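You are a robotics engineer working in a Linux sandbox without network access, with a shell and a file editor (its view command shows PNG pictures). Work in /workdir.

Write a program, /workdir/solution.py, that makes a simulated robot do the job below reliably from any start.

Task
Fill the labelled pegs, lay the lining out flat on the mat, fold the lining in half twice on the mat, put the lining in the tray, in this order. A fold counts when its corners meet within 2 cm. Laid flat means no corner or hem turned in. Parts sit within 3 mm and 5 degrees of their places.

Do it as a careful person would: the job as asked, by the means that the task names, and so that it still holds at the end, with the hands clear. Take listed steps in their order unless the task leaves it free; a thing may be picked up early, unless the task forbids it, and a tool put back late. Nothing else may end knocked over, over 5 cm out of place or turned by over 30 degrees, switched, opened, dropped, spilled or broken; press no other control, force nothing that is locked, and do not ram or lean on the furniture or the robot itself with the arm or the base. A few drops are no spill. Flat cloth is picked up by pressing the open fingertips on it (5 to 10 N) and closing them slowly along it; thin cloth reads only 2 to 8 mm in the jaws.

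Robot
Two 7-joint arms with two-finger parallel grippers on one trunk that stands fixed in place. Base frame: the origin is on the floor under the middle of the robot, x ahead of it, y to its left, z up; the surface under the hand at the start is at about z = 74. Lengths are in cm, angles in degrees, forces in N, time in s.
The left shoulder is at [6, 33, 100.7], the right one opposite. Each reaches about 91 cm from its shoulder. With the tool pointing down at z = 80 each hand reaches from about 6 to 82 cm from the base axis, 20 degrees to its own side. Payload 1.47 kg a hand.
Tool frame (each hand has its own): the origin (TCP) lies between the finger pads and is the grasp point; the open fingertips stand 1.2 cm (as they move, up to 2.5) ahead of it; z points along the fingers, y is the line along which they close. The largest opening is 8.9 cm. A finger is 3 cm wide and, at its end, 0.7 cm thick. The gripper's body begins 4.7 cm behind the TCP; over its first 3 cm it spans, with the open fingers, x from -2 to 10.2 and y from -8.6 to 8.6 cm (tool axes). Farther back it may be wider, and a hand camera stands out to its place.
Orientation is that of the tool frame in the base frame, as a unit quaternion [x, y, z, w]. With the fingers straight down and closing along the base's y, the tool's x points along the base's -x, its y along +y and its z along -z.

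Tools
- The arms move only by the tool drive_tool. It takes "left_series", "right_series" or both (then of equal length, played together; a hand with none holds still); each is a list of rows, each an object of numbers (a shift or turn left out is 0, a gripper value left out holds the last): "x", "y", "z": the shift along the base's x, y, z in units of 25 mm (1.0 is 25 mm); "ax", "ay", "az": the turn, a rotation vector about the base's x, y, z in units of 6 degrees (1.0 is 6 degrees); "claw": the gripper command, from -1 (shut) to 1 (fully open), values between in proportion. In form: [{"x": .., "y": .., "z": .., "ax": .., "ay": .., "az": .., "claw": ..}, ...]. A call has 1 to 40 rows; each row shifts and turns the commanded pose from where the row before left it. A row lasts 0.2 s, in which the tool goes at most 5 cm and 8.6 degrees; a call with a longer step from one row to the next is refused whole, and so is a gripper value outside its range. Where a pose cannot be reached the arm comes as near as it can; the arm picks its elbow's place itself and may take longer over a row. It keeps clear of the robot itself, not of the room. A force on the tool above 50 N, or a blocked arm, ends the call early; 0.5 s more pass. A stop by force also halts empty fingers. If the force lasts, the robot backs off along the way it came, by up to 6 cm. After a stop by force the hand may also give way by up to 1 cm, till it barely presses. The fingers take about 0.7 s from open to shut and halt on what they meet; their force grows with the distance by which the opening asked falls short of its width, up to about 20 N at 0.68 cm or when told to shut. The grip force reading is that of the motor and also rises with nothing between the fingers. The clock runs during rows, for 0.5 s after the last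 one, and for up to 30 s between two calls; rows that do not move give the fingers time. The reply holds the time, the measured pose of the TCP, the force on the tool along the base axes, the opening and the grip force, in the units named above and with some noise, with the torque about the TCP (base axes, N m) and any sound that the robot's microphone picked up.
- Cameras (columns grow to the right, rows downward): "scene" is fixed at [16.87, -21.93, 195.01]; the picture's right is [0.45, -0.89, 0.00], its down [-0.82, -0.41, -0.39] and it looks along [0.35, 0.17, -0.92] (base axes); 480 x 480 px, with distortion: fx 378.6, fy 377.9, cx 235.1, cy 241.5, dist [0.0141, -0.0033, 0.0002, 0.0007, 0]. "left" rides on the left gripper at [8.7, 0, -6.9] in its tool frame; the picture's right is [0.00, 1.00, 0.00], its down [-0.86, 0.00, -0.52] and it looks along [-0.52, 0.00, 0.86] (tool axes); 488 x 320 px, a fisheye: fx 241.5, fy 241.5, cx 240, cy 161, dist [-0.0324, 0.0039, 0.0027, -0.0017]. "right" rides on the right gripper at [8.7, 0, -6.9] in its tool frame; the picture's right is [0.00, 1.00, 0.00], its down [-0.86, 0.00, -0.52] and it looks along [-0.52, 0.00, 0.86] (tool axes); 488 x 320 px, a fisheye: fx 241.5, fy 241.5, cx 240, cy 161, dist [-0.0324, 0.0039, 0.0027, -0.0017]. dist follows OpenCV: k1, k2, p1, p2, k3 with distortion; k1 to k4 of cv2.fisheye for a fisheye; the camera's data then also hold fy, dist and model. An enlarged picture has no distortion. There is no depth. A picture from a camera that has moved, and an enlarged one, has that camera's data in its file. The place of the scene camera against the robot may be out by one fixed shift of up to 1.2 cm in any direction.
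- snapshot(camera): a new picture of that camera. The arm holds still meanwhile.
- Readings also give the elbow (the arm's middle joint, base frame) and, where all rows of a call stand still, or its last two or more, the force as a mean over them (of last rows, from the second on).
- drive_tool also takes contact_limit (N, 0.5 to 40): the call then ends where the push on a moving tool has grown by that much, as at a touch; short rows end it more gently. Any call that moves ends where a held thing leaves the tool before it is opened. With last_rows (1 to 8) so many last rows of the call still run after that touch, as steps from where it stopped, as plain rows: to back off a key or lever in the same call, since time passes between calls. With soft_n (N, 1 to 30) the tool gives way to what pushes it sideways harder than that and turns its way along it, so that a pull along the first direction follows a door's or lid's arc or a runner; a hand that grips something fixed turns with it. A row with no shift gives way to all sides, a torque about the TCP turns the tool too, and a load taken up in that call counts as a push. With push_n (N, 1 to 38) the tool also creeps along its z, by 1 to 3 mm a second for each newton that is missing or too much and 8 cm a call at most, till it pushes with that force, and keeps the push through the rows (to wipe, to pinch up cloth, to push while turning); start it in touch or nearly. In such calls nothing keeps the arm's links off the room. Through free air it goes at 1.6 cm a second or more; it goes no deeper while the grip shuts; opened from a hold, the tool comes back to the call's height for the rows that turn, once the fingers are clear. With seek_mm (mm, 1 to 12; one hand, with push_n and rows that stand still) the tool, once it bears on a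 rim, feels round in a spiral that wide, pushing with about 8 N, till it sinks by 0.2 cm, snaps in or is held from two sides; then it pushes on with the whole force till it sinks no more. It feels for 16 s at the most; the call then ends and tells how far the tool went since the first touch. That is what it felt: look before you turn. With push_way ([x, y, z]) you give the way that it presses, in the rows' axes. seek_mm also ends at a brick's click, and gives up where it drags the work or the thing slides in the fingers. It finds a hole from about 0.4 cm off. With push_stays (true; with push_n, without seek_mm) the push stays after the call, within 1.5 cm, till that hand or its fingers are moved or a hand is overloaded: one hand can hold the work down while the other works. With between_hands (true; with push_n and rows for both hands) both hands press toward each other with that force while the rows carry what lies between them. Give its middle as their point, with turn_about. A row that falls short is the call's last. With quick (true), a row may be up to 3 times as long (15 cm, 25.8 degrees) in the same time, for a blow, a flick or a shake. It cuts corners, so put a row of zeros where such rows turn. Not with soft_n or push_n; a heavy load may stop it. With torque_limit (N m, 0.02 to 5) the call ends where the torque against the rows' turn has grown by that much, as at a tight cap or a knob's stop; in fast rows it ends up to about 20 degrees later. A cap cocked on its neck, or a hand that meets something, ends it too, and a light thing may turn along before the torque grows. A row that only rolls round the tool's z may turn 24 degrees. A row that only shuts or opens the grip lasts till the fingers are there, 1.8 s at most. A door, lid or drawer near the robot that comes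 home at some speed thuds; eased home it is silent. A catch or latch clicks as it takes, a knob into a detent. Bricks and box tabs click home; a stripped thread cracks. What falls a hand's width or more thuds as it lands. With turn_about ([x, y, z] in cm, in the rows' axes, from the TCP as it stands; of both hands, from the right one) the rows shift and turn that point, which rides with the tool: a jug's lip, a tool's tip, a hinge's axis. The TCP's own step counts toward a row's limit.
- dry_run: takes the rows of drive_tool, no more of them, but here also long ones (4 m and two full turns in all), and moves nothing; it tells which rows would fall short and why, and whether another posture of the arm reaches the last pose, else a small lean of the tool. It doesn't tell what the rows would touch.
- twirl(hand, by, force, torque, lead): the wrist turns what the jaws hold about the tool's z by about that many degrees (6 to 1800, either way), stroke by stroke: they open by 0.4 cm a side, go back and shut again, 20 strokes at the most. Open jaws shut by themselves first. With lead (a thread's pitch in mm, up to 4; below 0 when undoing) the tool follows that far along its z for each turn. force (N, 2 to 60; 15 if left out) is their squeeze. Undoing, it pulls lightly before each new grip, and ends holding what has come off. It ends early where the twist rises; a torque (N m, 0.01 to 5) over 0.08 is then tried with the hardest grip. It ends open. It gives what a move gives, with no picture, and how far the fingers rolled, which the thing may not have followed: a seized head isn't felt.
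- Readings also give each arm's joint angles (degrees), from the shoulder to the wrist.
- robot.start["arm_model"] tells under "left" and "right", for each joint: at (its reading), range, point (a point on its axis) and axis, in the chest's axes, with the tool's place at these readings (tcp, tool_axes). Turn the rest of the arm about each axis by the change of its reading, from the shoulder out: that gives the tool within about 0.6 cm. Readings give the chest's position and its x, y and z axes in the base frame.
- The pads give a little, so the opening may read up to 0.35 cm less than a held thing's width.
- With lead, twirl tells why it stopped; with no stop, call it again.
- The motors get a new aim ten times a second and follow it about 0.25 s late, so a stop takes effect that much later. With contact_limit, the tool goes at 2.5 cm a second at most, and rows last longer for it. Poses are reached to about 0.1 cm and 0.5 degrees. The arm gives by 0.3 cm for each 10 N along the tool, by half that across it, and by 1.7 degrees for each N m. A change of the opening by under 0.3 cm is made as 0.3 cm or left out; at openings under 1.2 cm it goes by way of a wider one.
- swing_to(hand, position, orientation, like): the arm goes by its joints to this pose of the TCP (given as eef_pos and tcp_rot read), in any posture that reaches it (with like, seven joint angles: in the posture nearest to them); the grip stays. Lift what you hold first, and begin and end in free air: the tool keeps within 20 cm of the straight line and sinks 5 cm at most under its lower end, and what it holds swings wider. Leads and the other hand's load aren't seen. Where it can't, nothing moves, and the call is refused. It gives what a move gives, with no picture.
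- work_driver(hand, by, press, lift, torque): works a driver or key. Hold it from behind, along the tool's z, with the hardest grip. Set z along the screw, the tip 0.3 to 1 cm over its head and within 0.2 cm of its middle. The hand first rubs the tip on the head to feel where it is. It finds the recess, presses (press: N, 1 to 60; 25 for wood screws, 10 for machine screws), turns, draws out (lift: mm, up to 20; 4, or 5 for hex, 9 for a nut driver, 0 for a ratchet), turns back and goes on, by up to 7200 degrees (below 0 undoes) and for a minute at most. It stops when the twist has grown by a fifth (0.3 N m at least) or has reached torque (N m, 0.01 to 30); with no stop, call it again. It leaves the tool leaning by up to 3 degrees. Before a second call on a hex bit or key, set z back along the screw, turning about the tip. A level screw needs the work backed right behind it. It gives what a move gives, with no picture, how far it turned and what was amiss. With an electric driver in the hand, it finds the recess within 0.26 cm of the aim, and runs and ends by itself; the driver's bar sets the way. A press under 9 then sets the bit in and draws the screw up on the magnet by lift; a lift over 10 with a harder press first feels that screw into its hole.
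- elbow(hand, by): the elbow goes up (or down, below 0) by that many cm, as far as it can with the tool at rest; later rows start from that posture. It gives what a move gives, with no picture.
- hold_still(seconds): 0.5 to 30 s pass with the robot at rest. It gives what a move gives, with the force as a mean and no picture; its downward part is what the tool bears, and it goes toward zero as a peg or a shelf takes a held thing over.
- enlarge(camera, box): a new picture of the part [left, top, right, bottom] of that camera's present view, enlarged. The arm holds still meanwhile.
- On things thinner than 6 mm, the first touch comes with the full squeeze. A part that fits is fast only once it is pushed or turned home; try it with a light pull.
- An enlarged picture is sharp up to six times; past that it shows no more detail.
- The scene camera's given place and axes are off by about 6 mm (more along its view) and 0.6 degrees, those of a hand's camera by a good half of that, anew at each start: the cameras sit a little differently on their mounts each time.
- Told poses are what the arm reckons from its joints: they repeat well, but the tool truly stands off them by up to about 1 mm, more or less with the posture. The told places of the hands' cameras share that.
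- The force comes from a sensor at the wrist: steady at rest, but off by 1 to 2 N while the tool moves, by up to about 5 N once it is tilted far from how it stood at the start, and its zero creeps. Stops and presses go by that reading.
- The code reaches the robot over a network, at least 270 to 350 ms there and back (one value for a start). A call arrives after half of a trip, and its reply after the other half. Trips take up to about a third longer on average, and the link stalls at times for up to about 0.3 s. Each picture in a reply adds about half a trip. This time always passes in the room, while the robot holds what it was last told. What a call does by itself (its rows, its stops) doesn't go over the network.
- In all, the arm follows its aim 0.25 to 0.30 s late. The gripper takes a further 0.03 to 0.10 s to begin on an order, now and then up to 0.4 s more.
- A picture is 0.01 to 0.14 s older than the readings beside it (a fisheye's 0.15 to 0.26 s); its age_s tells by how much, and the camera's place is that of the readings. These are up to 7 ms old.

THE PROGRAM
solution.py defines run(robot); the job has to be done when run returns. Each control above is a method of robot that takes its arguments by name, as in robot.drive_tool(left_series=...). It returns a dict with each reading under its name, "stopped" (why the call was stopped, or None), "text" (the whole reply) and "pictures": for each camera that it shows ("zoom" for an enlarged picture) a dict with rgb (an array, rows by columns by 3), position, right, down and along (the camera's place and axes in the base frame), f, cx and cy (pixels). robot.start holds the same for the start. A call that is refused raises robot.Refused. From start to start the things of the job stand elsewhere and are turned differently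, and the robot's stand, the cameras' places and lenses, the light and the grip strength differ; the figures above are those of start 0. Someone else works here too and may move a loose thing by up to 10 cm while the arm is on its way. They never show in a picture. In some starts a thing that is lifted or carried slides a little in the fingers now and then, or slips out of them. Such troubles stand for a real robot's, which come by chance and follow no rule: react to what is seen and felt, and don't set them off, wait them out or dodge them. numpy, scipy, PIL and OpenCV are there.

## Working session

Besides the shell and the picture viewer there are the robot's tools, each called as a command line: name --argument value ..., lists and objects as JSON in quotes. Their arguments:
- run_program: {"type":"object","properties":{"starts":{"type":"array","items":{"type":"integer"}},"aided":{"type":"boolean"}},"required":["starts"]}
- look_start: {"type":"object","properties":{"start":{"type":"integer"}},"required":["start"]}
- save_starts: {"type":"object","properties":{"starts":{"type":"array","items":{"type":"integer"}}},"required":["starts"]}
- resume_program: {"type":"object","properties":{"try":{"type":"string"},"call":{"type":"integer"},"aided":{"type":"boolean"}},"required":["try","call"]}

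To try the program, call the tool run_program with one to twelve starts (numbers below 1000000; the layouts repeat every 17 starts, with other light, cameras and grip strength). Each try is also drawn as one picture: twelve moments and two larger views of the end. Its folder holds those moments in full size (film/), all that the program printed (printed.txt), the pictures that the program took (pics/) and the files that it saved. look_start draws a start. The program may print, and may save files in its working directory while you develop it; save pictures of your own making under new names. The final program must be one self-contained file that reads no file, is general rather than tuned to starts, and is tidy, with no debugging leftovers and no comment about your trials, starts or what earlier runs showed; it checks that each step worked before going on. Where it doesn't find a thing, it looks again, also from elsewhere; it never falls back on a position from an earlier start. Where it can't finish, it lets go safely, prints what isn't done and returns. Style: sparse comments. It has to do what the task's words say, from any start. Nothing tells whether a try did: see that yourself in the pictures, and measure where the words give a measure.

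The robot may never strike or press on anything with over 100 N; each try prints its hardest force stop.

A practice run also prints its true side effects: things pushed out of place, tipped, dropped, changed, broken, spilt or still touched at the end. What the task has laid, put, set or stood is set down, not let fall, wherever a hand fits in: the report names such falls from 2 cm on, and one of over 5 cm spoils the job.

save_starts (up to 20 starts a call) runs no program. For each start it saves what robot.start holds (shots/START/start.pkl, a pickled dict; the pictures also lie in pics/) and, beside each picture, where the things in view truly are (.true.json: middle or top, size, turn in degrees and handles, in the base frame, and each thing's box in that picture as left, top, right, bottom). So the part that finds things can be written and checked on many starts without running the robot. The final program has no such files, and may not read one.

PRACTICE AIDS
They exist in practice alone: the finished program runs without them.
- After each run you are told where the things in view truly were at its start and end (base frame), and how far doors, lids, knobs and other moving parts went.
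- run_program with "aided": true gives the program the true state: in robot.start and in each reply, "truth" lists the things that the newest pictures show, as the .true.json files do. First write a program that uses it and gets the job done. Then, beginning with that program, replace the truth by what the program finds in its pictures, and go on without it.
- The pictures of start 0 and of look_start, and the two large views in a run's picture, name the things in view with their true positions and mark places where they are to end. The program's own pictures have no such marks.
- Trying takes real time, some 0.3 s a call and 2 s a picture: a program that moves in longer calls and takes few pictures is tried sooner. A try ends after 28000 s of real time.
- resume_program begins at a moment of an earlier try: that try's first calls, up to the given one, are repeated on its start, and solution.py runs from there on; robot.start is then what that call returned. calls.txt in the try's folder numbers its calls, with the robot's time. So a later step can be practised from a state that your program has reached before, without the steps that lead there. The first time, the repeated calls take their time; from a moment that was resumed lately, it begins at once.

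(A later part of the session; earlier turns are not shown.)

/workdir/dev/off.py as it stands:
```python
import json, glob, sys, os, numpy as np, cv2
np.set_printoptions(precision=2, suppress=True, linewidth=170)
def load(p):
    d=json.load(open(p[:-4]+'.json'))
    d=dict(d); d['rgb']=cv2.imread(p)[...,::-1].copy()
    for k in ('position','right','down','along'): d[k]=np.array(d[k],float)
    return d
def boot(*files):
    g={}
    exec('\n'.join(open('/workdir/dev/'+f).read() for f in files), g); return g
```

```bash
cd /workdir; cat dev/p2_clothsee.py dev/p3_partsee.py; cat dev/t8.py
```

```text
# ---------------------------------------------------------------- seeing the lining

SPACING = 0.2
SQUARE = np.array([[-1, -1], [1, -1], [1, 1], [-1, 1]])


def clear_of_gripper(picture):
    """The part of a hand camera's picture that the open gripper and the lens's rim leave free."""
    rows, cols = np.mgrid[:picture["rgb"].shape[0], :picture["rgb"].shape[1]]
    if picture.get("model") != "fisheye":
        return rows >= 0
    inside = (np.hypot(cols - 243.5, rows - 160) < 236) & (rows > 0)
    return inside & ((rows < 192) | ((abs(cols - 243.5) < 72) & (rows < 290)))


def lining_mask(image):
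    hue, sat, val = hsv_of(cv2.GaussianBlur(image, (0, 0), 0.7))
    yellow = (hue > 36) & (hue < 75) & (val > 0.05)
    sure = cv2.morphologyEx((yellow & (sat > 0.56) & (val > 0.16)).astype(np.uint8), cv2.MORPH_OPEN, np.ones((3, 3)))
    likely = yellow & (sat > 0.30) & ((hue > 41) | (sat > 0.5))
    labels, _ = ndimage.label(likely)
    counts = np.bincount(labels[sure > 0], minlength=2)
    counts[0] = 0
    if counts.max() < 40:
        return np.zeros(image.shape[:2], bool)
    mask = cv2.morphologyEx((labels == counts.argmax()).astype(np.uint8), cv2.MORPH_CLOSE, np.ones((3, 3)))
    return ndimage.binary_fill_holes(mask)


def resampled(ring):
    ring = np.vstack([ring, ring[:1]])
    run = np.r_[0, np.cumsum(np.linalg.norm(np.diff(ring, axis=0), axis=1))]
    marks = np.arange(0, run[-1], SPACING)
    return np.stack([np.interp(marks, run, ring[:, k]) for k in (0, 1)], 1)


class Outline:
    """The lining's outline in one picture, on the level of the table, counter-clockwise."""

    def __init__(self, picture):
        self.picture = picture
        self.mask = lining_mask(picture["image"])
        if not self.mask.any():
            raise Failed("the lining is not in view")
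        fine = cv2.resize(cv2.GaussianBlur(self.mask.astype(np.float32), (0, 0), 0.6), None, fx=3, fy=3) > 0.5
        ring = max(cv2.findContours(fine.astype(np.uint8), cv2.RETR_EXTERNAL, cv2.CHAIN_APPROX_NONE)[0], key=len)
        self.pixels = ndimage.gaussian_filter1d((ring[:, 0] - 1) / 3.0, 1.5, axis=0, mode="wrap")
        points = np.clip(on_level(picture, self.pixels, TABLE + 0.2)[:, :2], -150, 200)
        if cv2.contourArea(points.astype(np.float32), oriented=True) < 0:
            points = points[::-1]
        self.points = resampled(points)
        free = ndimage.binary_erosion(clear_of_gripper(picture), iterations=2)
        spots = self.pixel_of(self.points)
        self.seen = free[spots[:, 1], spots[:, 0]]
        moments = cv2.moments(self.points.astype(np.float32))
        self.area = moments["m00"]
        self.middle = np.array([moments["m10"], moments["m01"]]) / max(self.area, 1e-6)
        self.axes = heading(wrap(box_round(self.points)[1], 90) + np.array([0, 90])).T

    def pixel_of(self, points):
        spots = project(self.picture, np.c_[points, np.full(len(points), TABLE + 0.2)])
        return np.clip(np.round(spots), 0, np.array(self.mask.shape[::-1]) - 1).astype(int)

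    def depth(self, xy):
        """How far inside the outline this place lies."""
        return cv2.pointPolygonTest(self.points.astype(np.float32), (float(xy[0]), float(xy[1])), True)

    def stretch(self, index, start, end):
        """The outline's points from so many cm after this point to so many."""
        steps = np.arange(round(start / SPACING), round(end / SPACING) + 1)
        return self.points[(index + steps) % len(self.points)]

    def corners(self):
        """Pointed places: dicts of tip, inward direction, opening angle and how crooked their sides are."""
        shift = round(2.0 / SPACING)
        ahead = np.roll(self.points, -shift, 0) - self.points
        behind = self.points - np.roll(self.points, shift, 0)
        turn = np.degrees(np.arctan2(behind[:, 0] * ahead[:, 1] - behind[:, 1] * ahead[:, 0], (ahead * behind).sum(1)))
        peaks = (turn == ndimage.maximum_filter1d(turn, 2 * shift + 1, mode="wrap")) & (turn > 28) & self.seen
        return [self.corner(index, 0.8, 3.5) for index in np.flatnonzero(peaks)]

    def corner(self, index, start, end):
        """The corner at this point, from lines through the outline so many cm to either side of it."""
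        tip, lines, crooked = self.points[index], [], 0.0
        for part in (self.stretch(index, start, end), self.stretch(index, -end, -start)):
            mean = part.mean(0)
            way = np.linalg.svd(part - mean, full_matrices=False)[2][0]
            lines.append((mean, way if way @ (mean - tip) > 0 else -way))
            crooked = max(crooked, float(np.std((part - mean) @ left_of(way))))
        (a, u), (b, v) = lines
        meet = a + u * np.linalg.lstsq(np.c_[u, -v], b - a, rcond=None)[0][0]
        return dict(tip=meet if length(meet - tip) < 0.6 else tip, inward=unit(u + v), sides=(u, v), crooked=crooked,
                    angle=float(np.degrees(np.arccos(np.clip(u @ v, -1, 1)))),
                    blunt=np.linalg.norm(self.points - meet, axis=1).min(),
                    runs=(self.straight(index, 1, a, u), self.straight(index, -1, b, v)))

    def outermost(self):
        """The indices of the four outermost points, counter-clockwise from the near right one."""
        return (self.points @ (SQUARE @ self.axes).T).argmax(0)

    def straight(self, index, sense, point, way):
        """For how many cm the outline follows this line."""
        part = self.stretch(index, 0, 12) if sense > 0 else self.stretch(index, -12, 0)[::-1]
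        off = abs((part - point) @ left_of(way))[4:] > 0.3 + 0.02 * np.arange(len(part) - 4) * SPACING
        return (4 + (off.argmax() if off.any() else len(off))) * SPACING


# ---------------------------------------------------------------- seeing the parts, the pegs and the board

DECK, PEG_TOP, PEG_RING = TABLE + 2.8, TABLE + 5.0, 1.3
FAR_LIMIT = 58.5
PARTS = {"black": dict(name="roll of webbing", radius=2.8, height=2.5, core=0.875),
         "teal": dict(name="roll of binding", radius=2.6, height=2.0, core=0.875),
         "red": dict(name="spool of thread", radius=1.7, height=5.0, core=1.7)}


class Plan:
    """A picture redrawn as seen from straight above, on one level, with its colours sorted."""

    def __init__(self, picture, middle, half, z, cell=0.1, light=135):
        self.picture, self.z, self.cell = picture, z, cell
        ticks = np.arange(-half, half + cell / 2, cell)
        self.grid = np.stack(np.meshgrid(middle[0] + ticks, middle[1] + ticks, indexing="ij"), -1)
        image = self.sample(self.grid)
        hue, sat, val = hsv_of(image)
        self.masks = dict(white=image.min(-1) > light,
                          red=((hue > 330) | (hue < 10)) & (sat > 0.42) & (val > 0.15),
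                          teal=(hue > 170) & (hue < 205) & (sat > 0.42),
                          black=(sat < 0.3) & (val > 0.02) & (val < 0.4),
                          green=(hue > 120) & (hue < 175) & (sat > 0.18),
                          blue=(hue > 208) & (hue < 250) & (sat > 0.28),
                          wood=(hue > 12) & (hue < 42) & (sat > 0.18) & (sat < 0.56) & (val > 0.36))
        self.near = self.grid[..., 0] < FAR_LIMIT

    def sample(self, points):
        spots = project(self.picture, np.dstack([points, np.full(points.shape[:2], self.z)])).astype(np.float32)
        return cv2.remap(self.picture["image"], spots[..., 0], spots[..., 1], cv2.INTER_LINEAR)

    def share(self, colour, inner, outer):
        """For each place, how much of a ring round it has this colour."""
        ticks = np.arange(-round(outer / self.cell), round(outer / self.cell) + 1) * self.cell
        radius = np.hypot(*np.meshgrid(ticks, ticks))
        ring = ((radius >= inner) & (radius <= outer)).astype(np.float32)
        return cv2.filter2D(self.masks[colour].astype(np.float32), -1, ring / ring.sum(),
                            borderType=cv2.BORDER_CONSTANT)

    def best(self, score, least):
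        score = score * self.near
        return self.grid[np.unravel_index(score.argmax(), score.shape)] if score.max() > least else None

    def circle(self, middle, radius):
        """The middle of the bright circle's outer edge, found from a guess."""
        ways = heading(np.arange(0, 360, 6)).T
        for span in (0.4, 0.25):
            radii = radius + np.linspace(-span, span, 41)
            light = self.sample(middle + ways[:, None] * radii[None, :, None]).min(-1)
            fall = -ndimage.gaussian_filter1d(light, 2.5, axis=1, order=1)
            clear = fall.max(1) > 0.5 * np.percentile(fall.max(1), 75)
            edge = (middle + ways * radii[fall.argmax(1), None])[clear]
            if len(edge) < 12:
                break
            fit = optimize.least_squares(lambda c: np.linalg.norm(edge - c[:2], axis=1) - c[2], [*middle, radius],
                                         loss="cauchy", f_scale=0.03).x
            middle, radius = fit[:2], fit[2]
        return middle

    def blobs(self, colour, least):
        """The points of each patch of this colour that covers so many square cm, the largest first."""
        mask = ndimage.binary_opening(self.masks[colour] & self.near, iterations=max(1, round(0.3 / self.cell)))
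        labels, _ = ndimage.label(mask)
        counts = np.bincount(labels[mask], minlength=2)
        return [self.grid[labels == k] for k in np.argsort(-counts) if counts[k] * self.cell ** 2 > least]


def box_round(points):
    """Middle, direction of the long side, and the two sides of the smallest box round these points."""
    middle, sides, angle = cv2.minAreaRect(points.astype(np.float32))
    return np.array(middle), angle + (90.0 if sides[0] < sides[1] else 0.0), max(sides), min(sides)


def find_top(picture, colour, near, half, top, light=135):
    """The middle of an upright part's top face, which is taken to be at this height."""
    plan = Plan(picture, near, half + 3, top, light=light)
    score = 1 - plan.share("white", 0, 0.3)
    if colour == "red":
        score *= plan.share("white", 0.75, 1.45) * (1 - plan.share("white", 2.1, 2.7))
    else:
        score *= np.minimum(plan.share("white", 0.55, 0.85) * 1.6, 1) * plan.share(colour, 1.2, 2.1)
    middle = plan.best(score, 0.7 if colour == "red" else 0.4)
    return None if middle is None else plan.circle(middle, PARTS[colour]["core"])


def find_part(picture, colour, near, half, floor):
    """A part's place and, for a spool on its side, the direction of its axis."""
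    middle = find_top(picture, colour, near, half, floor + PARTS[colour]["height"])
    if middle is not None:
        return dict(xy=middle, axis=None)
    thread = Plan(picture, near, half + 3, floor + 2.1).blobs("red", 8) if colour == "red" else []
    return dict(xy=thread[0].mean(0), axis=box_round(thread[0])[1]) if thread else None


def find_peg(picture, colour, near, half):
    """The foot of the empty peg on the disc of this colour."""
    plan = Plan(picture, near, half + 2.5, DECK)
    score = plan.share(colour, 0.5, 1.0) * plan.share("blue", 1.5, 2.3) ** 2
    middle = plan.best(score, 0.25)
    return None if middle is None else plan.circle(middle, PEG_RING)


def under(picture):
    return on_level(picture, np.array([243.0, 110.0]), TABLE)[:2]


class Tray:
    """The tray and its empty pegs in one picture. Its own x runs from its middle towards the pegs."""

    def __init__(self, picture):
        patches = Plan(picture, under(picture), 32, DECK, 0.2).blobs("blue", 10)
        boxes = [box_round(np.vstack(patches[:count + 1])) for count in range(len(patches))]
        boxes = [box for box in boxes if abs(box[2] - 30) < 2.5 and abs(box[3] - 25) < 2.5]
        if not boxes:
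            raise Failed("the tray is not in view")
        self.middle, yaw = boxes[0][:2]
        self.yaw = wrap(yaw, 180)
        self.axes = np.array([heading(self.yaw), heading(self.yaw + 90)])
        self.well = self.place(-3.8, 0)
        self.pegs = {}
        for colour, size in PARTS.items():
            xy = find_top(picture, colour, self.place(11.3, 0), 10, DECK + size["height"])
            if xy is None or min(length(xy - self.place(11.3, y)) for y in (-8.25, 0, 8.25)) > 0.9:
                self.pegs[colour] = find_peg(picture, colour, self.place(11.3, 0), 10)

    def place(self, x, y):
        return self.middle + np.array([x, y]) @ self.axes

    def level(self, points):
        """The height of what lies under these points."""
        x, y = np.moveaxis((points - self.middle) @ self.axes.T, -1, 0)
        return np.where((abs(x) < 15.2) & (abs(y) < 12.7) & ((abs(x + 3.8) > 10.4) | (abs(y) > 11.8)), DECK, TABLE + 0.6)
import sys; sys.path.insert(0,'dev')
from off import *
import subprocess,re
g=boot('p1_core.py','p2_clothsee.py','p3_partsee.py','p4_pegs.py','p5_spread.py','p6_fold.py')
tag=sys.argv[1]
for f in sorted(sum([glob.glob(f'runs/{r}_start*/log.txt') for r in sys.argv[2:]],[])):
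    t=open(f).read(); run,s=re.search(r'(\d+)_start(\d+)',f).groups()
    M=list(re.finditer(rf'^{tag} t (\S+) gaps (\[.*?\]).*top (\S+) (\[\[.*\]\])',t,re.M))
    if not M: continue
    firsts=subprocess.run(['python3','dev/picat.py',run,tag+('' if tag=='TRAY' else '+'),s],capture_output=True,text=True).stdout.split()
    files=sorted(glob.glob(f[:-7]+'pics/*.png'), key=lambda p:int(p.split('/')[-1].split('_')[0]))
    for m,first in zip(M,firsts):
        i=[os.path.abspath(x) for x in files].index(first); W=[]
        for x in (files[i-1:i+1] if tag=='TRAY' else files[i:i+2]):
            p=load(x); p['image']=g['balanced'](p['rgb'])[0]
            try: o=g['Outline'](p)
            except Exception: continue
            q=(o.points-o.middle)@o.axes.T
            def span(ax,lo,hi):
                z=q[(q[:,1-ax]>lo)&(q[:,1-ax]<hi),ax]; return np.median(z[z>0])-np.median(z[z<0])
            y0,y1=q[:,1].min(),q[:,1].max(); x0,x1=q[:,0].min(),q[:,0].max()
            W.append([span(0,y0+1.5,y0+4.5),span(0,-2,2),span(0,y1-4.5,y1-1.5),span(1,x0+1.5,x0+4.5),span(1,x1-4.5,x1-1.5),o.area/100])
        k=np.array(eval(m[4])); G=eval(m[2])
        if tag=='FOLD1':
            r=k[np.argsort(k[:,1])]; G=np.r_[r[0,:2]-r[1,:2],r[2,:2]-r[3,:2]].__abs__()
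        print(run,s,'gaps',np.array(G),'top',m[3],'| w',np.mean(W,0)[:3],'len',np.mean(W,0)[3:5],'A',np.mean(W,0)[5:],'diff',np.abs(np.diff(W,axis=0))[:,:3].max().round(1) if len(W)>1 else '')
```

```bash
cd /workdir; cat dev/p4_pegs.py; cat dev/t9.py; cat dev/steps.py dev/opens.py
```

```text
# ---------------------------------------------------------------- filling the pegs

REST = {"left": pose([39, 28], 100, 10, [-16, 0]), "right": pose([46, -38], 102, -12, [-16, 0])}
PART_VIEWS = [("left", REST["left"]), ("right", pose([44, -10], 102, 0, [-16, 0])), ("right", REST["right"]),
              ("left", pose([52, 38], 104, 15, [-8, 0]))]
TRAY_VIEWS = [REST["right"], pose([50, -28], 106, -5, [-16, 0]), pose([48, -48], 106, -25, [-14, 5])]
POSTURE = [0, -5, 0, 115, 0, 90, -145]
SIGHT = 9.5
PEG_YAW = -40.0


def untwist(arms):
    """Swing each free arm back to its plain posture if its elbow or wrist has wandered."""
    for hand in HANDS:
        joints = arms.reading[hand + "_joint angles"]
        if hand not in arms.holding and max(abs(joints[2]), abs(joints[4])) > 50:
            goal = REST[hand] + [0, 0, 4, 25 * SIDE[hand], 0, 0]
            arms.go({hand: goal, **parked(arms, [hand])})
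            log('UNTWIST', hand, joints, arms.reading[hand + "_joint angles"])
            try:
                arms.call("swing_to", hand=hand, position=goal[:3].tolist(), like=POSTURE,
                          orientation=Rotation.from_matrix(axes_of(goal)).as_quat().tolist())
            except Failed as e:
                log('  ', e)
                arms.call("elbow", hand=hand, by=40)
            log('  now', arms.reading[hand + "_joint angles"], arms.at(hand), arms.reading['time_s'])


def parked(arms, busy):
    return {hand: REST[hand] for hand in HANDS if hand not in busy and hand not in arms.holding}


def look_from(arms, hand, view):
    untwist(arms)
    arms.go({hand: view, OTHER[hand]: REST[OTHER[hand]]}, widths={hand: FULL_OPEN})
    return arms.snap(hand)


def find_tray(arms):
    for view in TRAY_VIEWS:
        try:
            return Tray(look_from(arms, "right", view))
        except Failed:
            continue
    raise Failed("the tray is not in view")


def locate(arms, colour):
    """The part of this colour, and the others that the same picture shows."""
    for hand, view in PART_VIEWS:
        picture = look_from(arms, hand, view)
        parts = {each: find_part(picture, each, under(picture), 24, TABLE + 0.6) for each in PARTS}
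        if parts[colour]:
            return parts.pop(colour), {each: part for each, part in parts.items() if part}
    raise Failed(f"the {PARTS[colour]['name']} is not in view")


def grasps(arms, hand, colour, part, others, tray):
    """The poses in which this hand can take the part with its fingers clear of the tray, the best first."""
    xy, size = part["xy"], PARTS[colour]
    floor = float(tray.level(xy))
    if part["axis"] is None:
        z = floor + max(2.6, size["height"] - 1.6)
        poses = [pose(xy, z, middle_yaw(hand, xy) + turn) for turn in range(-165, 166, 5)]
    else:
        poses = [pose(xy, floor + 2.4, yaw, 15 * heading(yaw)) for yaw in yaw_choices(hand, xy, part["axis"])]
    prints = np.array([(x, side * (size["radius"] + y)) for x in (-1.5, 0, 1.5) for y in (0.5, 1.3, 2.1)
                       for side in (-1, 1)])

    def is_clear(p):
        return tray.level(xy + prints @ [heading(p[3]), heading(p[3] + 90)]).max() < max(p[2] - 2.3, floor + 0.1)

    def cost(p):
        camera, jaws = xy - 10 * heading(p[3]), (size["radius"] + 4) * heading(p[3] + 90)
        room = min([gap_to_line(other["xy"], xy - jaws, xy + jaws) - 4.5 for other in others.values()] + [1.5])
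        return -room + 0.2 * max(0, 20 - length(camera - SHOULDER[hand][:2])) + abs(p[3] - arms.at(hand)[3]) / 200

    return sorted((p for p in poses if reaches(hand, p) and is_clear(p)), key=cost)


def set_down(arms, hand, z):
    arms.move(hand, np.r_[arms.at(hand)[:2], z, arms.at(hand)[3:]], step=0.4, contact_limit=3)


def holds(arms, hand, colour):
    return abs(arms.width(hand) - 2 * PARTS[colour]["radius"]) < 0.7


def carry(arms, hand, colour, *poses):
    if arms.move(hand, *poses, step=3)["stopped"] or not holds(arms, hand, colour):
        raise Failed(f"the {PARTS[colour]['name']} slipped out")


def take(arms, hand, colour, grasp, rise):
    """Go down over the part with the jaws a little wider than it, grip it and lift it."""
    arms.move(hand, raised(grasp, 3.5))
    if arms.move(hand, grasp, step=0.5, contact_limit=4)["stopped"]:
        arms.lift([hand], 0.5)
    if arms.at(hand)[2] > grasp[2] + 1.3:
        raise Failed("something is under the fingers")
    arms.grip({hand: 2 * PARTS[colour]["radius"] - 1.2}, 4)
    arms.grip({hand: 0})
    carry(arms, hand, colour, raised(grasp, rise))


def slide_clear(arms, xy, tray):
    """Draw a part away from the tray's walls with the fingertips on top of it."""
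    way = unit(tray.well - xy) * (1 if max(abs(tray.axes @ (xy - tray.middle)) - [15, 12.5]) < 0 else -1)
    arms.go({"right": pose(xy, TABLE + 10, PEG_YAW), "left": REST["left"]}, widths={"right": 0})
    set_down(arms, "right", TABLE + 3.5)
    arms.play({"right": [{"x": way[0] / 4, "y": way[1] / 4}] * 8}, push_n=2)
    arms.lift(["right"], 8)


def stand_on_mat(arms, colour, tray):
    """Bring the part to a free spot that the right hand reaches, stand it there and return that spot."""
    part, others = locate(arms, colour)
    size = PARTS[colour]
    spot = np.array([41.0, max(-6.0, tray.middle[1] + 27)])
    hand = "left" if part["xy"][1] > spot[1] - 10 else "right"
    for _ in range(4):
        choices = grasps(arms, hand, colour, part, others, tray)
        if not choices and length(part["xy"] - tray.middle) < 24:
            slide_clear(arms, part["xy"], tray)
        for grasp in choices[::max(1, len(choices) // 6)][:3]:
            arms.go({hand: raised(grasp, 9), OTHER[hand]: REST[OTHER[hand]]}, widths={hand: 2 * size["radius"] + 2.6})
            if arms.is_at(hand, raised(grasp, 9)):
                break
        else:
            raise Failed(f"the {size['name']} is out of reach")
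        before, part = part, find_part(arms.snap(hand), colour, part["xy"], 11, float(tray.level(part["xy"])))
        if part is None:
            raise Failed(f"the {size['name']} has gone")
        lying = part["axis"] is not None
        if length(part["xy"] - before["xy"]) < 1.5 and lying == (before["axis"] is not None):
            break
    grasp[:2] = part["xy"]
    log('part', colour, part, grasp)
    standing = [other["xy"] for each, other in others.items() if each == "red" and other["axis"] is None]
    take(arms, hand, colour, grasp, 6.5 if any(gap_to_line(xy, part["xy"], spot) < 9 for xy in standing) else 4.2)
    rep(arms, 'taken', [hand])
    z = arms.at(hand)[2]
    if lying:
        yaw = middle_yaw(hand, spot) + 90 * SIDE[hand]
        carry(arms, hand, colour, pose(spot, z, yaw, 15 * heading(yaw)), pose(spot, TABLE + 5, yaw, -75 * heading(yaw)))
    else:
        yaw = min(yaw_choices(hand, spot, grasp[3], 30, 160), key=lambda y: abs(y - grasp[3]))
        carry(arms, hand, colour, pose(spot, z, yaw), pose(spot, grasp[2] + 1, yaw))
    rep(arms, 'carried', [hand]); log(arms.at(hand), arms.reading[hand + '_joint angles'])
    set_down(arms, hand, TABLE + 1.8)
    rep(arms, 'set', [hand])
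    arms.grip({hand: 2 * size["radius"] + 2.6}, 2)
    arms.lift([hand], 9)
    if lying:
        arms.move(hand, pose(spot, 92, yaw))
    return spot


def sight(arms, xy, z, find):
    """Bring the right hand straight over what `find` shows; the same view each time cancels the camera's errors."""
    for _ in range(3):
        arms.go({"right": pose(xy, z + SIGHT, PEG_YAW), "left": REST["left"]})
        picture = arms.snap("right")
        before, xy = xy, find(picture, xy)
        if xy is None:
            break
        if length(xy - before) < 1.2:
            return xy, picture
    raise Failed("it is not where it was seen")


def put_on_peg(arms, colour, spot, tray):
    size = PARTS[colour]
    top = TABLE + size["height"]
    if tray.pegs[colour] is None:
        raise Failed(f"the peg for the {size['name']} is hidden")
    xy, _ = sight(arms, spot, top, lambda picture, near: find_top(picture, colour, near, 11, top))
    grasp = pose(xy, max(TABLE + 2.6, top - 1), PEG_YAW)
    arms.grip({"right": 2 * size["radius"] + 2.6})
    take(arms, "right", colour, grasp, 4.2)
    rep(arms, 'regrip', ['right'])
    carry(arms, "right", colour, pose(tray.place(0, 0), grasp[2] + 4.2, PEG_YAW),
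          pose(tray.pegs[colour] + 5 * unit(tray.middle - tray.pegs[colour]), DECK + SIGHT, PEG_YAW))
    peg, picture = sight(arms, tray.pegs[colour], DECK, lambda picture, near: find_peg(picture, colour, near, 11))
    here, across = arms.at("right"), heading(PEG_YAW + 90)
    held = find_top(picture, colour, here[:2], 0.5, here[2] + top - grasp[2], 80) if colour != "red" else None
    if held is not None:
        arms.squint = (held - here[:2]) @ across
    log('squint', held is not None, round(arms.squint * 10, 1))
    seat = pose(peg - arms.squint * across, grasp[2] + DECK - TABLE, PEG_YAW)
    carry(arms, "right", colour, raised(seat, PEG_TOP - DECK + 1.2))
    set_down(arms, "right", seat[2] - 1)
    log('over seat', round(arms.at('right')[2] - seat[2], 2), arms.force('right'))
    for options in (dict(push_n=8), dict(push_n=6, seek_mm=5)):
        if arms.at("right")[2] > seat[2] + (1.4 if "seek_mm" in options else 0.2):
            arms.play({"right": [{}] * 8}, **options)
            log(options, 'over seat', round(arms.at('right')[2] - seat[2], 2), arms.force('right'))
    if arms.at("right")[2] > seat[2] + 1.4:
        carry(arms, "right", colour, raised(arms.at("right"), 1.5), pose(tray.middle, seat[2] + 3, PEG_YAW),
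              pose(spot, grasp[2] + 4.2, PEG_YAW))
        raise Failed(f"the {size['name']} does not go on its peg")
    arms.grip({"right": 2 * size["radius"] + 1.6}, 2)
    arms.lift(["right"], 7)


def let_go(arms):
    """Set down whatever the hands hold, open them and raise them."""
    for hand in HANDS:
        if arms.reading[hand + "_finger_force"] > 5 and arms.width(hand) > 1.5:
            set_down(arms, hand, TABLE + 1.8)
        arms.grip({hand: min(FULL_OPEN, arms.width(hand) + 2.5)})
        arms.lift([hand], max(0.0, 88 - arms.at(hand)[2]))


def fill_pegs(arms):
    tries = dict.fromkeys(PARTS, 10)
    while True:
        tray = find_tray(arms)
        colour = next((colour for colour in tray.pegs if tries[colour]), None)
        if colour is None:
            break
        tries[colour] -= 1
        try:
            put_on_peg(arms, colour, stand_on_mat(arms, colour, tray), tray)
        except Failed as trouble:
            log('TROUBLE', trouble)
            let_go(arms)
    if tray.pegs:
        raise Failed("not on the pegs: " + ", ".join(PARTS[colour]["name"] for colour in tray.pegs))
    return tray
import sys,re,glob,numpy as np
np.set_printoptions(precision=1,suppress=True,linewidth=200,sign=' ')
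for f in sorted(sum([glob.glob(f'runs/{r}_start*/log.txt') for r in sys.argv[1:]],[])):
    t=open(f).read()
    for m in re.finditer(r'^FOLD2 .*(\[\[.*\]\])',t,re.M):
        pre=t[:m.start()]
        b=np.array(eval(re.findall(r'^\[faces\].*(\[\[.*\]\])',pre,re.M)[-1])); k=np.array(eval(m[1]))
        d=np.array(eval(re.findall(r'^\[down\].*(\[\[.*\]\])',pre,re.M)[-1]))
        o=np.argsort(b[:,1]); bot,top=o[:2],o[2:]
        hand=re.findall(r'^\[down\] \S+ \S+ l(\[.*?\])',pre,re.M)[-1]; face=re.findall(r'^\[faces\] \S+ \S+ l(\[.*?\])',pre,re.M)[-1]
        print(f[5:8],f.split('start')[1][:2],'top-bot',*(k[top]-k[bot].mean(0)),'| before release',*(d[top]-d[bot].mean(0)),'| bot moved',(k[bot]-b[bot]).mean(0)[:2],'strip',(b[top].mean(0)-b[bot].mean(0))[:2], 'end y-hand y',round(b[top].mean(0)[1]-float(face[1:-1].split()[1]),1))
import sys,re
# steps.py run start... : one line per look
for s in sys.argv[2:]:
    t=open(f'/workdir/runs/{sys.argv[1]}_start{s}/log.txt').read()
    t=t[t.find('CLOTH'):] if 'CLOTH' in t else t
    print('==',s)
    for blk in t.split('[LOOK]')[1:]:
        L=blk.split('\n'); tm=L[0].split()[0]; op=L[0].split()[-1]
        m=re.search(r"share (\S+) lack (\[.*?\]) skew (\S+) hem (\S+) (spread)? ?(\[.*\])",blk)
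        st=re.search(r'STEP (\S+)',blk); tr=re.findall(r'(?:TROUBLE|FAILED) (.*)',blk)
        gaps=re.findall(r'gap (\d+\.\d)\n',blk); ex=[x[:60] for x in re.findall(r'!! \S+ (.*)',blk) if 'blocked' in x or 'force' in x or 'left the' in x]
        d=f"{m[1][:4]} {re.sub(' +',' ',m[2])} k{m[3]} h{m[4]} "+re.sub(r"[\[\]',]|/0\.\d+","",m[6]) if m and float(m[1])>0.66 else (m[1][:4] if m else '')
        print(tm[1:-2],op,d,'>',st[1] if st else 'FLAT',*gaps,*[x.replace('the lining ','') for x in tr],*ex)
    for l in re.findall(r'^(?:FLAT|FOLD1|FOLD2|TURNED|TRAY) .*',t,re.M): print('  ',l[:l.find('[[')])
import sys,re,glob
for f in sorted(glob.glob(f'runs/{sys.argv[1]}_start*/log.txt')):
    t=open(f).read(); print('==',f.split('/')[1])
    B=t.split('[LOOK]')[1:]
    for b,n in zip(B,B[1:]):
        o=[ 'H' if '[HEAP]' in b else ' ']
        for m in re.finditer(r'^D (\w+) \[(.*?)\] low (\S+)',b,re.M): d=m[2].split(); o.append(f"{m[1][0]}{float(d[-1]):.0f}" + (f"({float(d[0]):.0f})" if m[1]=='hang' else ''))
        for m in re.finditer(r'^(corner|tail) .*\} (\d+)$|^(gap|hem gap|area) (\S+)$|^TROUBLE the lining (.*)',b,re.M): o.append(' '.join(x for x in m.groups() if x))
        print(*o,'->',n.split('\n')[0].split()[-1])
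```

```bash
cd /workdir; python3 dev/t9.py 06{0,1,2,3,4,5,6,7,8,9} 070 2>&1 | cut -c1-260; grep -h "^TRAY\|^FOLD2\|^CURL\|^TURNED" runs/070_start*/log.txt | cut -c1-90
```

```text
062 36 top-bot [-0.1  0.5  0.6] [-0.5  0.2  0.1] | before release [-0.2  0.5  1.3] [-0.5  0.1  0.7] | bot moved [-0.1 -0.1] strip [  0.   39.2] end y-hand y -0.4
062 37 top-bot [ 0.4 -0.4  0.5] [ 0.1 -0.4  0.1] | before release [ 0.5 -0.4  1. ] [ 0.2 -0.5  0.5] | bot moved [-0.1  0. ] strip [-0.1 39.6] end y-hand y -0.3
062 38 top-bot [-0.6  0.6  1. ] [ 0.5  0.3  0.9] | before release [-0.6  0.6  0.7] [ 0.5  0.3  0.8] | bot moved [-0.  -0.1] strip [-0.4 39.4] end y-hand y -0.4
062 39 top-bot [ 0.6 -0.2  0.8] [ 0.1 -1.  -0.1] | before release [ 0.7 -0.2  1.2] [ 0.3 -1.2  0.5] | bot moved [-0.1  0. ] strip [  0.7  39.5] end y-hand y 0.0
062 42 top-bot [ 0.5  0.4  1.3] [ 0.1  0.1  0.6] | before release [ 0.4  0.3  1.7] [ 0.1  0.   0.7] | bot moved [-0.1  0.1] strip [-0.1 39.4] end y-hand y -0.5
062 46 top-bot [ 0.2 -0.8 -0.1] [ 0.6 -0.5  0.6] | before release [ 0.4 -0.8  0.2] [ 0.6 -0.4  0.9] | bot moved [-0.1  0. ] strip [  0.6  38.8] end y-hand y -0.8
062 50 top-bot [-0.1  0.2  0.2] [ 0.2  0.2  0.4] | before release [ 0.   0.1  0.5] [ 0.4  0.2  0.8] | bot moved [-0.1 -0.2] strip [  0.4  39.4] end y-hand y -0.2
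070 55 top-bot [-0.8  0.1  1.1] [ 1.8 -0.4  0.4] | before release [-0.9  0.4  1.4] [ 1.8 -0.2  2.2] | bot moved [ 0.  -0.2] strip [  0.6  39.3] end y-hand y -0.5
070 57 top-bot [ 1.9 -0.6  0.1] [ 0.8 -0.6  0.1] | before release [ 1.9 -0.6  0.1] [ 0.6 -0.6  1.2] | bot moved [-0.  0.] strip [  0.2  39.6] end y-hand y -0.1
070 60 top-bot [ 0.5 -0.8  0.9] [ 0.4 -1.   0. ] | before release [ 0.6 -0.2  1.9] [ 0.5 -0.9  1.2] | bot moved [ 0.   0.1] strip [  0.1  39.4] end y-hand y -0.2
070 61 top-bot [ 0.1 -0.1  0.4] [ 0.3 -0.1  0.6] | before release [ 0.2 -0.1  0.9] [ 0.6 -0.1  1.1] | bot moved [ 0.  0.] strip [  0.6  39.4] end y-hand y -0.4
070 62 top-bot [ 0.6 -1.   0.9] [ 0.6 -0.8  1. ] | before release [ 0.5 -0.7  1.8] [ 0.6 -0.3  2.2] | bot moved [-0.1  0. ] strip [  0.3  39.5] end y-hand y -0.2
070 65 top-bot [ 0.2 -0.4  0.1] [ 0.1 -0.5  0.2] | before release [ 0.8 -0.6  0.3] [ 0.7 -0.6  0.5] | bot moved [-0.1  0. ] strip [  0.4  39.6] end y-hand y 0.1
070 66 top-bot [ 0.1 -0.7  0.1] [ 0.3 -0.8  0.3] | before release [ 0.4 -0.8  0.2] [ 0.4 -0.9  1.6] | bot moved [ 0.  0.] strip [-0.1 39.5] end y-hand y -0.1
FOLD2 t 610.0 gaps [1.1, 1.5, 2.6, 1.0, 1.7, 2.2] open 0.26 top 76.6 [[36.7,18.9,75.3],[37
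CURL t 668.9 gaps [1.1, 1.5, 2.6, 1.1, 1.7, 2.2] open 0.26 top 76.7 [[37.1,38.7,75.3],[37.
TURNED t 717.9 gaps [1.1, 1.6, 2.7, 1.1, 1.7, 2.4] open 0.26 top 76.8 [[46.5,9.1,75.4],[46
TRAY t 762.3 gaps [0.8, 2.6, 3.5, 1.0, 1.4, 3.5] open 0.26 top 77.5 [[45.4,-22.4,75.6],[45
FOLD2 t 831.1 gaps [2.1, 0.9, 0.4, 1.1, 1.1, 1.8] open 0.25 top 76.4 [[36.7,18.6,74.3],[38
CURL t 885.7 gaps [2.0, 0.7, 0.4, 1.2, 0.8, 1.8] open 0.25 top 76.3 [[37.2,39.0,74.3],[39.
TURNED t 935.4 gaps [2.2, 0.9, 0.3, 1.1, 1.0, 2.0] open 0.25 top 76.3 [[45.9,9.6,74.3],[43
TRAY t 979.9 gaps [0.5, 0.5, 0.2, 0.6, 0.4, 0.5] open 0.26 top 76.2 [[44.8,-21.9,74.8],[44
FOLD2 t 721.4 gaps [1.2, 1.3, 0.4, 1.0, 1.0, 1.4] open 0.26 top 76.7 [[37.4,18.5,74.1],[37
CURL t 776.5 gaps [1.0, 1.1, 0.4, 1.1, 0.7, 1.1] open 0.26 top 76.6 [[37.5,38.2,74.1],[37.
TURNED t 825.4 gaps [1.0, 1.1, 0.3, 0.9, 0.8, 1.0] open 0.26 top 76.7 [[45.2,9.1,74.2],[44
TRAY t 869.0 gaps [1.3, 0.4, 0.2, 1.2, 0.4, 1.0] open 0.25 top 76.4 [[44.7,-22.6,74.6],[44
FOLD2 t 698.4 gaps [0.7, 0.4, 0.3, 0.3, 0.5, 0.6] open 0.27 top 75.9 [[36.7,8.6,74.1],[36.
CURL t 754.0 gaps [0.7, 0.4, 0.3, 0.3, 0.5, 0.6] open 0.25 top 76.1 [[37.0,28.6,74.1],[37.
TURNED t 796.2 gaps [0.7, 0.4, 0.3, 0.3, 0.5, 0.6] open 0.26 top 76.0 [[46.1,-0.6,74.1],[4
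TRAY t 841.9 gaps [0.9, 0.5, 0.3, 0.4, 0.5, 0.9] open 0.26 top 76.5 [[45.2,-32.1,74.6],[44
FOLD2 t 517.5 gaps [1.7, 1.3, 0.2, 0.7, 1.4, 1.7] open 0.25 top 76.2 [[37.5,7.6,75.0],[36.
CURL t 577.1 gaps [1.7, 1.3, 0.2, 0.6, 1.4, 1.7] open 0.25 top 76.2 [[37.6,28.1,75.0],[36.
TURNED t 617.4 gaps [1.6, 1.1, 0.4, 0.6, 1.2, 1.6] open 0.26 top 76.3 [[46.1,-0.8,74.8],[4
TRAY t 662.6 gaps [1.1, 0.9, 0.6, 0.5, 0.7, 1.1] open 0.26 top 76.8 [[44.5,-32.2,75.0],[45
FOLD2 t 881.2 gaps [0.4, 0.7, 0.2, 0.2, 0.6, 0.5] open 0.27 top 75.9 [[36.9,18.4,74.3],[36
CURL t 936.4 gaps [0.4, 0.6, 0.1, 0.2, 0.5, 0.4] open 0.25 top 76.0 [[36.9,38.3,74.3],[36.
TURNED t 986.1 gaps [0.5, 0.7, 0.2, 0.2, 0.7, 0.5] open 0.26 top 76.0 [[46.4,9.5,74.3],[46
TRAY t 1030.9 gaps [0.4, 0.6, 0.4, 0.2, 0.4, 0.5] open 0.26 top 76.6 [[45.3,-22.0,75.0],[4
FOLD2 t 858.7 gaps [1.0, 0.7, 0.3, 0.2, 0.9, 0.8] open 0.27 top 76.1 [[37.2,7.8,74.5],[37.
CURL t 917.5 gaps [0.6, 0.8, 0.4, 0.1, 0.6, 0.8] open 0.25 top 75.7 [[36.9,27.9,74.5],[37.
TURNED t 958.3 gaps [0.6, 0.7, 0.4, 0.2, 0.5, 0.7] open 0.26 top 75.8 [[45.8,-0.1,74.5],[4
TRAY t 1003.8 gaps [0.4, 0.4, 0.4, 0.2, 0.2, 0.5] open 0.26 top 76.2 [[45.3,-33.1,75.0],[4
```

```bash
cd /workdir; for s in 55 57 60 61 62 65 66; do echo == $s; grep -h "^TRAY\|^FOLD\|^CURL\|^TURNED\|^CHECK" runs/070_start$s/log.txt | cut -c1-75; done
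```

```text
== 55
FOLD1 t 536.5 gaps [39.4, 39.4, 2.8, 1.0, 39.0, 39.9] open 0.51 top 75.7 [[
CHECK [-0.3  0.2  0.7 -0.3] -0.6
FOLD2 t 610.0 gaps [1.1, 1.5, 2.6, 1.0, 1.7, 2.2] open 0.26 top 76.6 [[36.7
CHECK [ 0.4 -0.2  1.2 -0.7] 0.2
CURL t 668.9 gaps [1.1, 1.5, 2.6, 1.1, 1.7, 2.2] open 0.26 top 76.7 [[37.1,
TURNED t 717.9 gaps [1.1, 1.6, 2.7, 1.1, 1.7, 2.4] open 0.26 top 76.8 [[46.
CHECK [ 0.9 -0.9  0.  -0.4] 0.2
TRAY t 762.3 gaps [0.8, 2.6, 3.5, 1.0, 1.4, 3.5] open 0.26 top 77.5 [[45.4,
== 57
FOLD1 t 763.1 gaps [39.7, 39.5, 0.4, 0.5, 39.7, 39.5] open 0.51 top 75.4 [[
CHECK [0.3 1.2 0.2 0.5] 0.1
FOLD2 t 831.1 gaps [2.1, 0.9, 0.4, 1.1, 1.1, 1.8] open 0.25 top 76.4 [[36.7
CHECK [-0.1  0.6  0.9 -0.6] -0.3
CURL t 885.7 gaps [2.0, 0.7, 0.4, 1.2, 0.8, 1.8] open 0.25 top 76.3 [[37.2,
TURNED t 935.4 gaps [2.2, 0.9, 0.3, 1.1, 1.0, 2.0] open 0.25 top 76.3 [[45.
CHECK [ 0.5 -0.9 -0.2  0.1] -0.7
TRAY t 979.9 gaps [0.5, 0.5, 0.2, 0.6, 0.4, 0.5] open 0.26 top 76.2 [[44.8,
== 60
FOLD1 t 656.6 gaps [39.5, 39.4, 0.4, 0.2, 39.7, 39.2] open 0.52 top 75.5 [[
CHECK [-0.2  1.6  0.2  0.9] -0.5
FOLD2 t 721.4 gaps [1.2, 1.3, 0.4, 1.0, 1.0, 1.4] open 0.26 top 76.7 [[37.4
CHECK [-0.7  0.3  1.   0.3] 0.4
CURL t 776.5 gaps [1.0, 1.1, 0.4, 1.1, 0.7, 1.1] open 0.26 top 76.6 [[37.5,
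TURNED t 825.4 gaps [1.0, 1.1, 0.3, 0.9, 0.8, 1.0] open 0.26 top 76.7 [[45.
CHECK [ 0.6  0.2 -0.7  0. ] 0.5
TRAY t 869.0 gaps [1.3, 0.4, 0.2, 1.2, 0.4, 1.0] open 0.25 top 76.4 [[44.7,
== 61
FOLD1 t 627.3 gaps [39.6, 39.4, 0.2, 0.4, 39.4, 39.6] open 0.51 top 75.4 [[
CHECK [-0.3  0.5 -0.3 -0.3] 0.2
FOLD2 t 698.4 gaps [0.7, 0.4, 0.3, 0.3, 0.5, 0.6] open 0.27 top 75.9 [[36.7
CHECK [-0.4  0.2  0.5 -0.5] -0.5
CURL t 754.0 gaps [0.7, 0.4, 0.3, 0.3, 0.5, 0.6] open 0.25 top 76.1 [[37.0,
TURNED t 796.2 gaps [0.7, 0.4, 0.3, 0.3, 0.5, 0.6] open 0.26 top 76.0 [[46.
CHECK [ 0.8 -0.3  0.   0.2] -0.3
TRAY t 841.9 gaps [0.9, 0.5, 0.3, 0.4, 0.5, 0.9] open 0.26 top 76.5 [[45.2,
== 62
FOLD1 t 451.9 gaps [39.4, 39.4, 0.3, 0.5, 39.4, 39.4] open 0.52 top 75.4 [[
CHECK [0.2 1.5 0.2 0.4] -0.7
FOLD2 t 517.5 gaps [1.7, 1.3, 0.2, 0.7, 1.4, 1.7] open 0.25 top 76.2 [[37.5
CHECK [-0.5  0.7  0.9  0.4] 0.3
CURL t 577.1 gaps [1.7, 1.3, 0.2, 0.6, 1.4, 1.7] open 0.25 top 76.2 [[37.6,
TURNED t 617.4 gaps [1.6, 1.1, 0.4, 0.6, 1.2, 1.6] open 0.26 top 76.3 [[46.
CHECK [ 0.4 -0.1 -0.5  0.1] 0.2
TRAY t 662.6 gaps [1.1, 0.9, 0.6, 0.5, 0.7, 1.1] open 0.26 top 76.8 [[44.5,
== 65
FOLD1 t 811.5 gaps [39.4, 39.5, 0.4, 0.2, 39.2, 39.7] open 0.5 top 75.4 [[3
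CHECK [-0.1  0.6  0.  -0.3] -0.3
FOLD2 t 881.2 gaps [0.4, 0.7, 0.2, 0.2, 0.6, 0.5] open 0.27 top 75.9 [[36.9
CHECK [-0.3  0.3  0.7 -0.5] -0.2
CURL t 936.4 gaps [0.4, 0.6, 0.1, 0.2, 0.5, 0.4] open 0.25 top 76.0 [[36.9,
TURNED t 986.1 gaps [0.5, 0.7, 0.2, 0.2, 0.7, 0.5] open 0.26 top 76.0 [[46.
CHECK [ 0.4 -0.8 -0.4 -0.2] -0.4
TRAY t 1030.9 gaps [0.4, 0.6, 0.4, 0.2, 0.4, 0.5] open 0.26 top 76.6 [[45.3
== 66
FOLD1 t 788.1 gaps [39.4, 39.3, 0.7, 0.2, 39.5, 39.2] open 0.5 top 75.5 [[3
CHECK [0.2 1.2 0.4 0.3] -0.8
FOLD2 t 858.7 gaps [1.0, 0.7, 0.3, 0.2, 0.9, 0.8] open 0.27 top 76.1 [[37.2
CHECK [-0.1  0.4  1.  -0. ] -0.2
CURL t 917.5 gaps [0.6, 0.8, 0.4, 0.1, 0.6, 0.8] open 0.25 top 75.7 [[36.9,
TURNED t 958.3 gaps [0.6, 0.7, 0.4, 0.2, 0.5, 0.7] open 0.26 top 75.8 [[45.
CHECK [ 1.   0.1 -0.1  0.2] -0.2
TRAY t 1003.8 gaps [0.4, 0.4, 0.4, 0.2, 0.2, 0.5] open 0.26 top 76.2 [[45.3
```

```bash
cd /workdir; sed -n '/^TRAY/,$p' runs/070_start61/log.txt | cut -c1-220 | head -50
```

```text
TRAY t 841.9 gaps [0.9, 0.5, 0.3, 0.4, 0.5, 0.9] open 0.26 top 76.5 [[45.2,-32.1,74.6],[44.8,-32.4,75.3],[45.1,-32.2,75.1],[45.4,-32.0,74.8]]
ANEW the tray is not in view
[LOOK] t869.2 r1432  [[45.2,-32.1,74.6],[44.8,-32.4,75.3],[45.1,-32.2,75.1],[45.4,-32.0,74.8]] 0.26
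  share 0.277 lack [15.4 19.3 15.3 18.9] skew -0.0 hem 0.0 spread ['+0.1/91/0.02', '+0.2/93/0.03', '+0.1/93/0.02', '+0.1/91/0.02'] 0
STEP open [[20.5, -14.4, -11.9, 124.4, -0.5, 85.5, -160.8], [51.5, -7.2, -57.8, 94.0, -8.0, 106.0, 173.6]]
TROUBLE the tray is not in view
ELBOW right [18.2, -57.68, 111.99] [106.9, -72.5, -60.0, 85.6, -59.4, 130.3, -125.5]
TROUBLE the robot refused elbow: 50 is not a number from -40 to 40
ELBOW right [18.2, -57.68, 111.99] [106.9, -72.5, -60.0, 85.6, -59.4, 130.3, -125.5]
TROUBLE the robot refused elbow: 50 is not a number from -40 to 40
ELBOW right [18.2, -57.68, 111.99] [106.9, -72.5, -60.0, 85.6, -59.4, 130.3, -125.5]
TROUBLE the robot refused elbow: 50 is not a number from -40 to 40
ELBOW right [18.2, -57.68, 111.99] [106.9, -72.5, -60.0, 85.6, -59.4, 130.3, -125.5]
TROUBLE the robot refused elbow: 50 is not a number from -40 to 40
ELBOW right [18.2, -57.68, 111.99] [106.9, -72.5, -60.0, 85.6, -59.4, 130.3, -125.5]
TROUBLE the robot refused elbow: 50 is not a number from -40 to 40
ELBOW right [18.2, -57.68, 111.99] [106.9, -72.5, -60.0, 85.6, -59.4, 130.3, -125.5]
TROUBLE the robot refused elbow: 50 is not a number from -40 to 40
ELBOW right [18.2, -57.68, 111.99] [106.9, -72.5, -60.0, 85.6, -59.4, 130.3, -125.5]
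TROUBLE the robot refused elbow: 50 is not a number from -40 to 40
ELBOW right [18.2, -57.68, 111.99] [106.9, -72.5, -60.0, 85.6, -59.4, 130.3, -125.5]
TROUBLE the robot refused elbow: 50 is not a number from -40 to 40
ELBOW right [18.2, -57.68, 111.99] [106.9, -72.5, -60.0, 85.6, -59.4, 130.3, -125.5]
TROUBLE the robot refused elbow: 50 is not a number from -40 to 40
ELBOW right [18.2, -57.68, 111.99] [106.9, -72.5, -60.0, 85.6, -59.4, 130.3, -125.5]
TROUBLE the robot refused elbow: 50 is not a number from -40 to 40
ELBOW right [18.2, -57.68, 111.99] [106.9, -72.5, -60.0, 85.6, -59.4, 130.3, -125.5]
TROUBLE the robot refused elbow: 50 is not a number from -40 to 40
ELBOW right [18.2, -57.68, 111.99] [106.9, -72.5, -60.0, 85.6, -59.4, 130.3, -125.5]
TROUBLE the robot refused elbow: 50 is not a number from -40 to 40
ELBOW right [18.2, -57.68, 111.99] [106.9, -72.5, -60.0, 85.6, -59.4, 130.3, -125.5]
TROUBLE the robot refused elbow: 50 is not a number from -40 to 40
ELBOW right [18.2, -57.68, 111.99] [106.9, -72.5, -60.0, 85.6, -59.4, 130.3, -125.5]
TROUBLE the robot refused elbow: 50 is not a number from -40 to 40
ELBOW right [18.2, -57.68, 111.99] [106.9, -72.5, -60.0, 85.6, -59.4, 130.3, -125.5]
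TROUBLE the robot refused elbow: 50 is not a number from -40 to 40
ELBOW right [18.2, -57.68, 111.99] [106.9, -72.5, -60.0, 85.6, -59.4, 130.3, -125.5]
TROUBLE the robot refused elbow: 50 is not a number from -40 to 40
ELBOW right [18.2, -57.68, 111.99] [106.9, -72.5, -60.0, 85.6, -59.4, 130.3, -125.5]
TROUBLE the robot refused elbow: 50 is not a number from -40 to 40
ELBOW right [18.2, -57.68, 111.99] [106.9, -72.5, -60.0, 85.6, -59.4, 130.3, -125.5]
TROUBLE the robot refused elbow: 50 is not a number from -40 to 40
ELBOW right [18.2, -57.68, 111.99] [106.9, -72.5, -60.0, 85.6, -59.4, 130.3, -125.5]
TROUBLE the robot refused elbow: 50 is not a number from -40 to 40
ELBOW right [18.2, -57.68, 111.99] [106.9, -72.5, -60.0, 85.6, -59.4, 130.3, -125.5]
TROUBLE the robot refused elbow: 50 is not a number from -40 to 40
ELBOW right [18.2, -57.68, 111.99] [106.9, -72.5, -60.0, 85.6, -59.4, 130.3, -125.5]
TROUBLE the robot refused elbow: 50 is not a number from -40 to 40
ELBOW right [18.2, -57.68, 111.99] [106.9, -72.5, -60.0, 85.6, -59.4, 130.3, -125.5]
TROUBLE the robot refused elbow: 50 is not a number from -40 to 40
```

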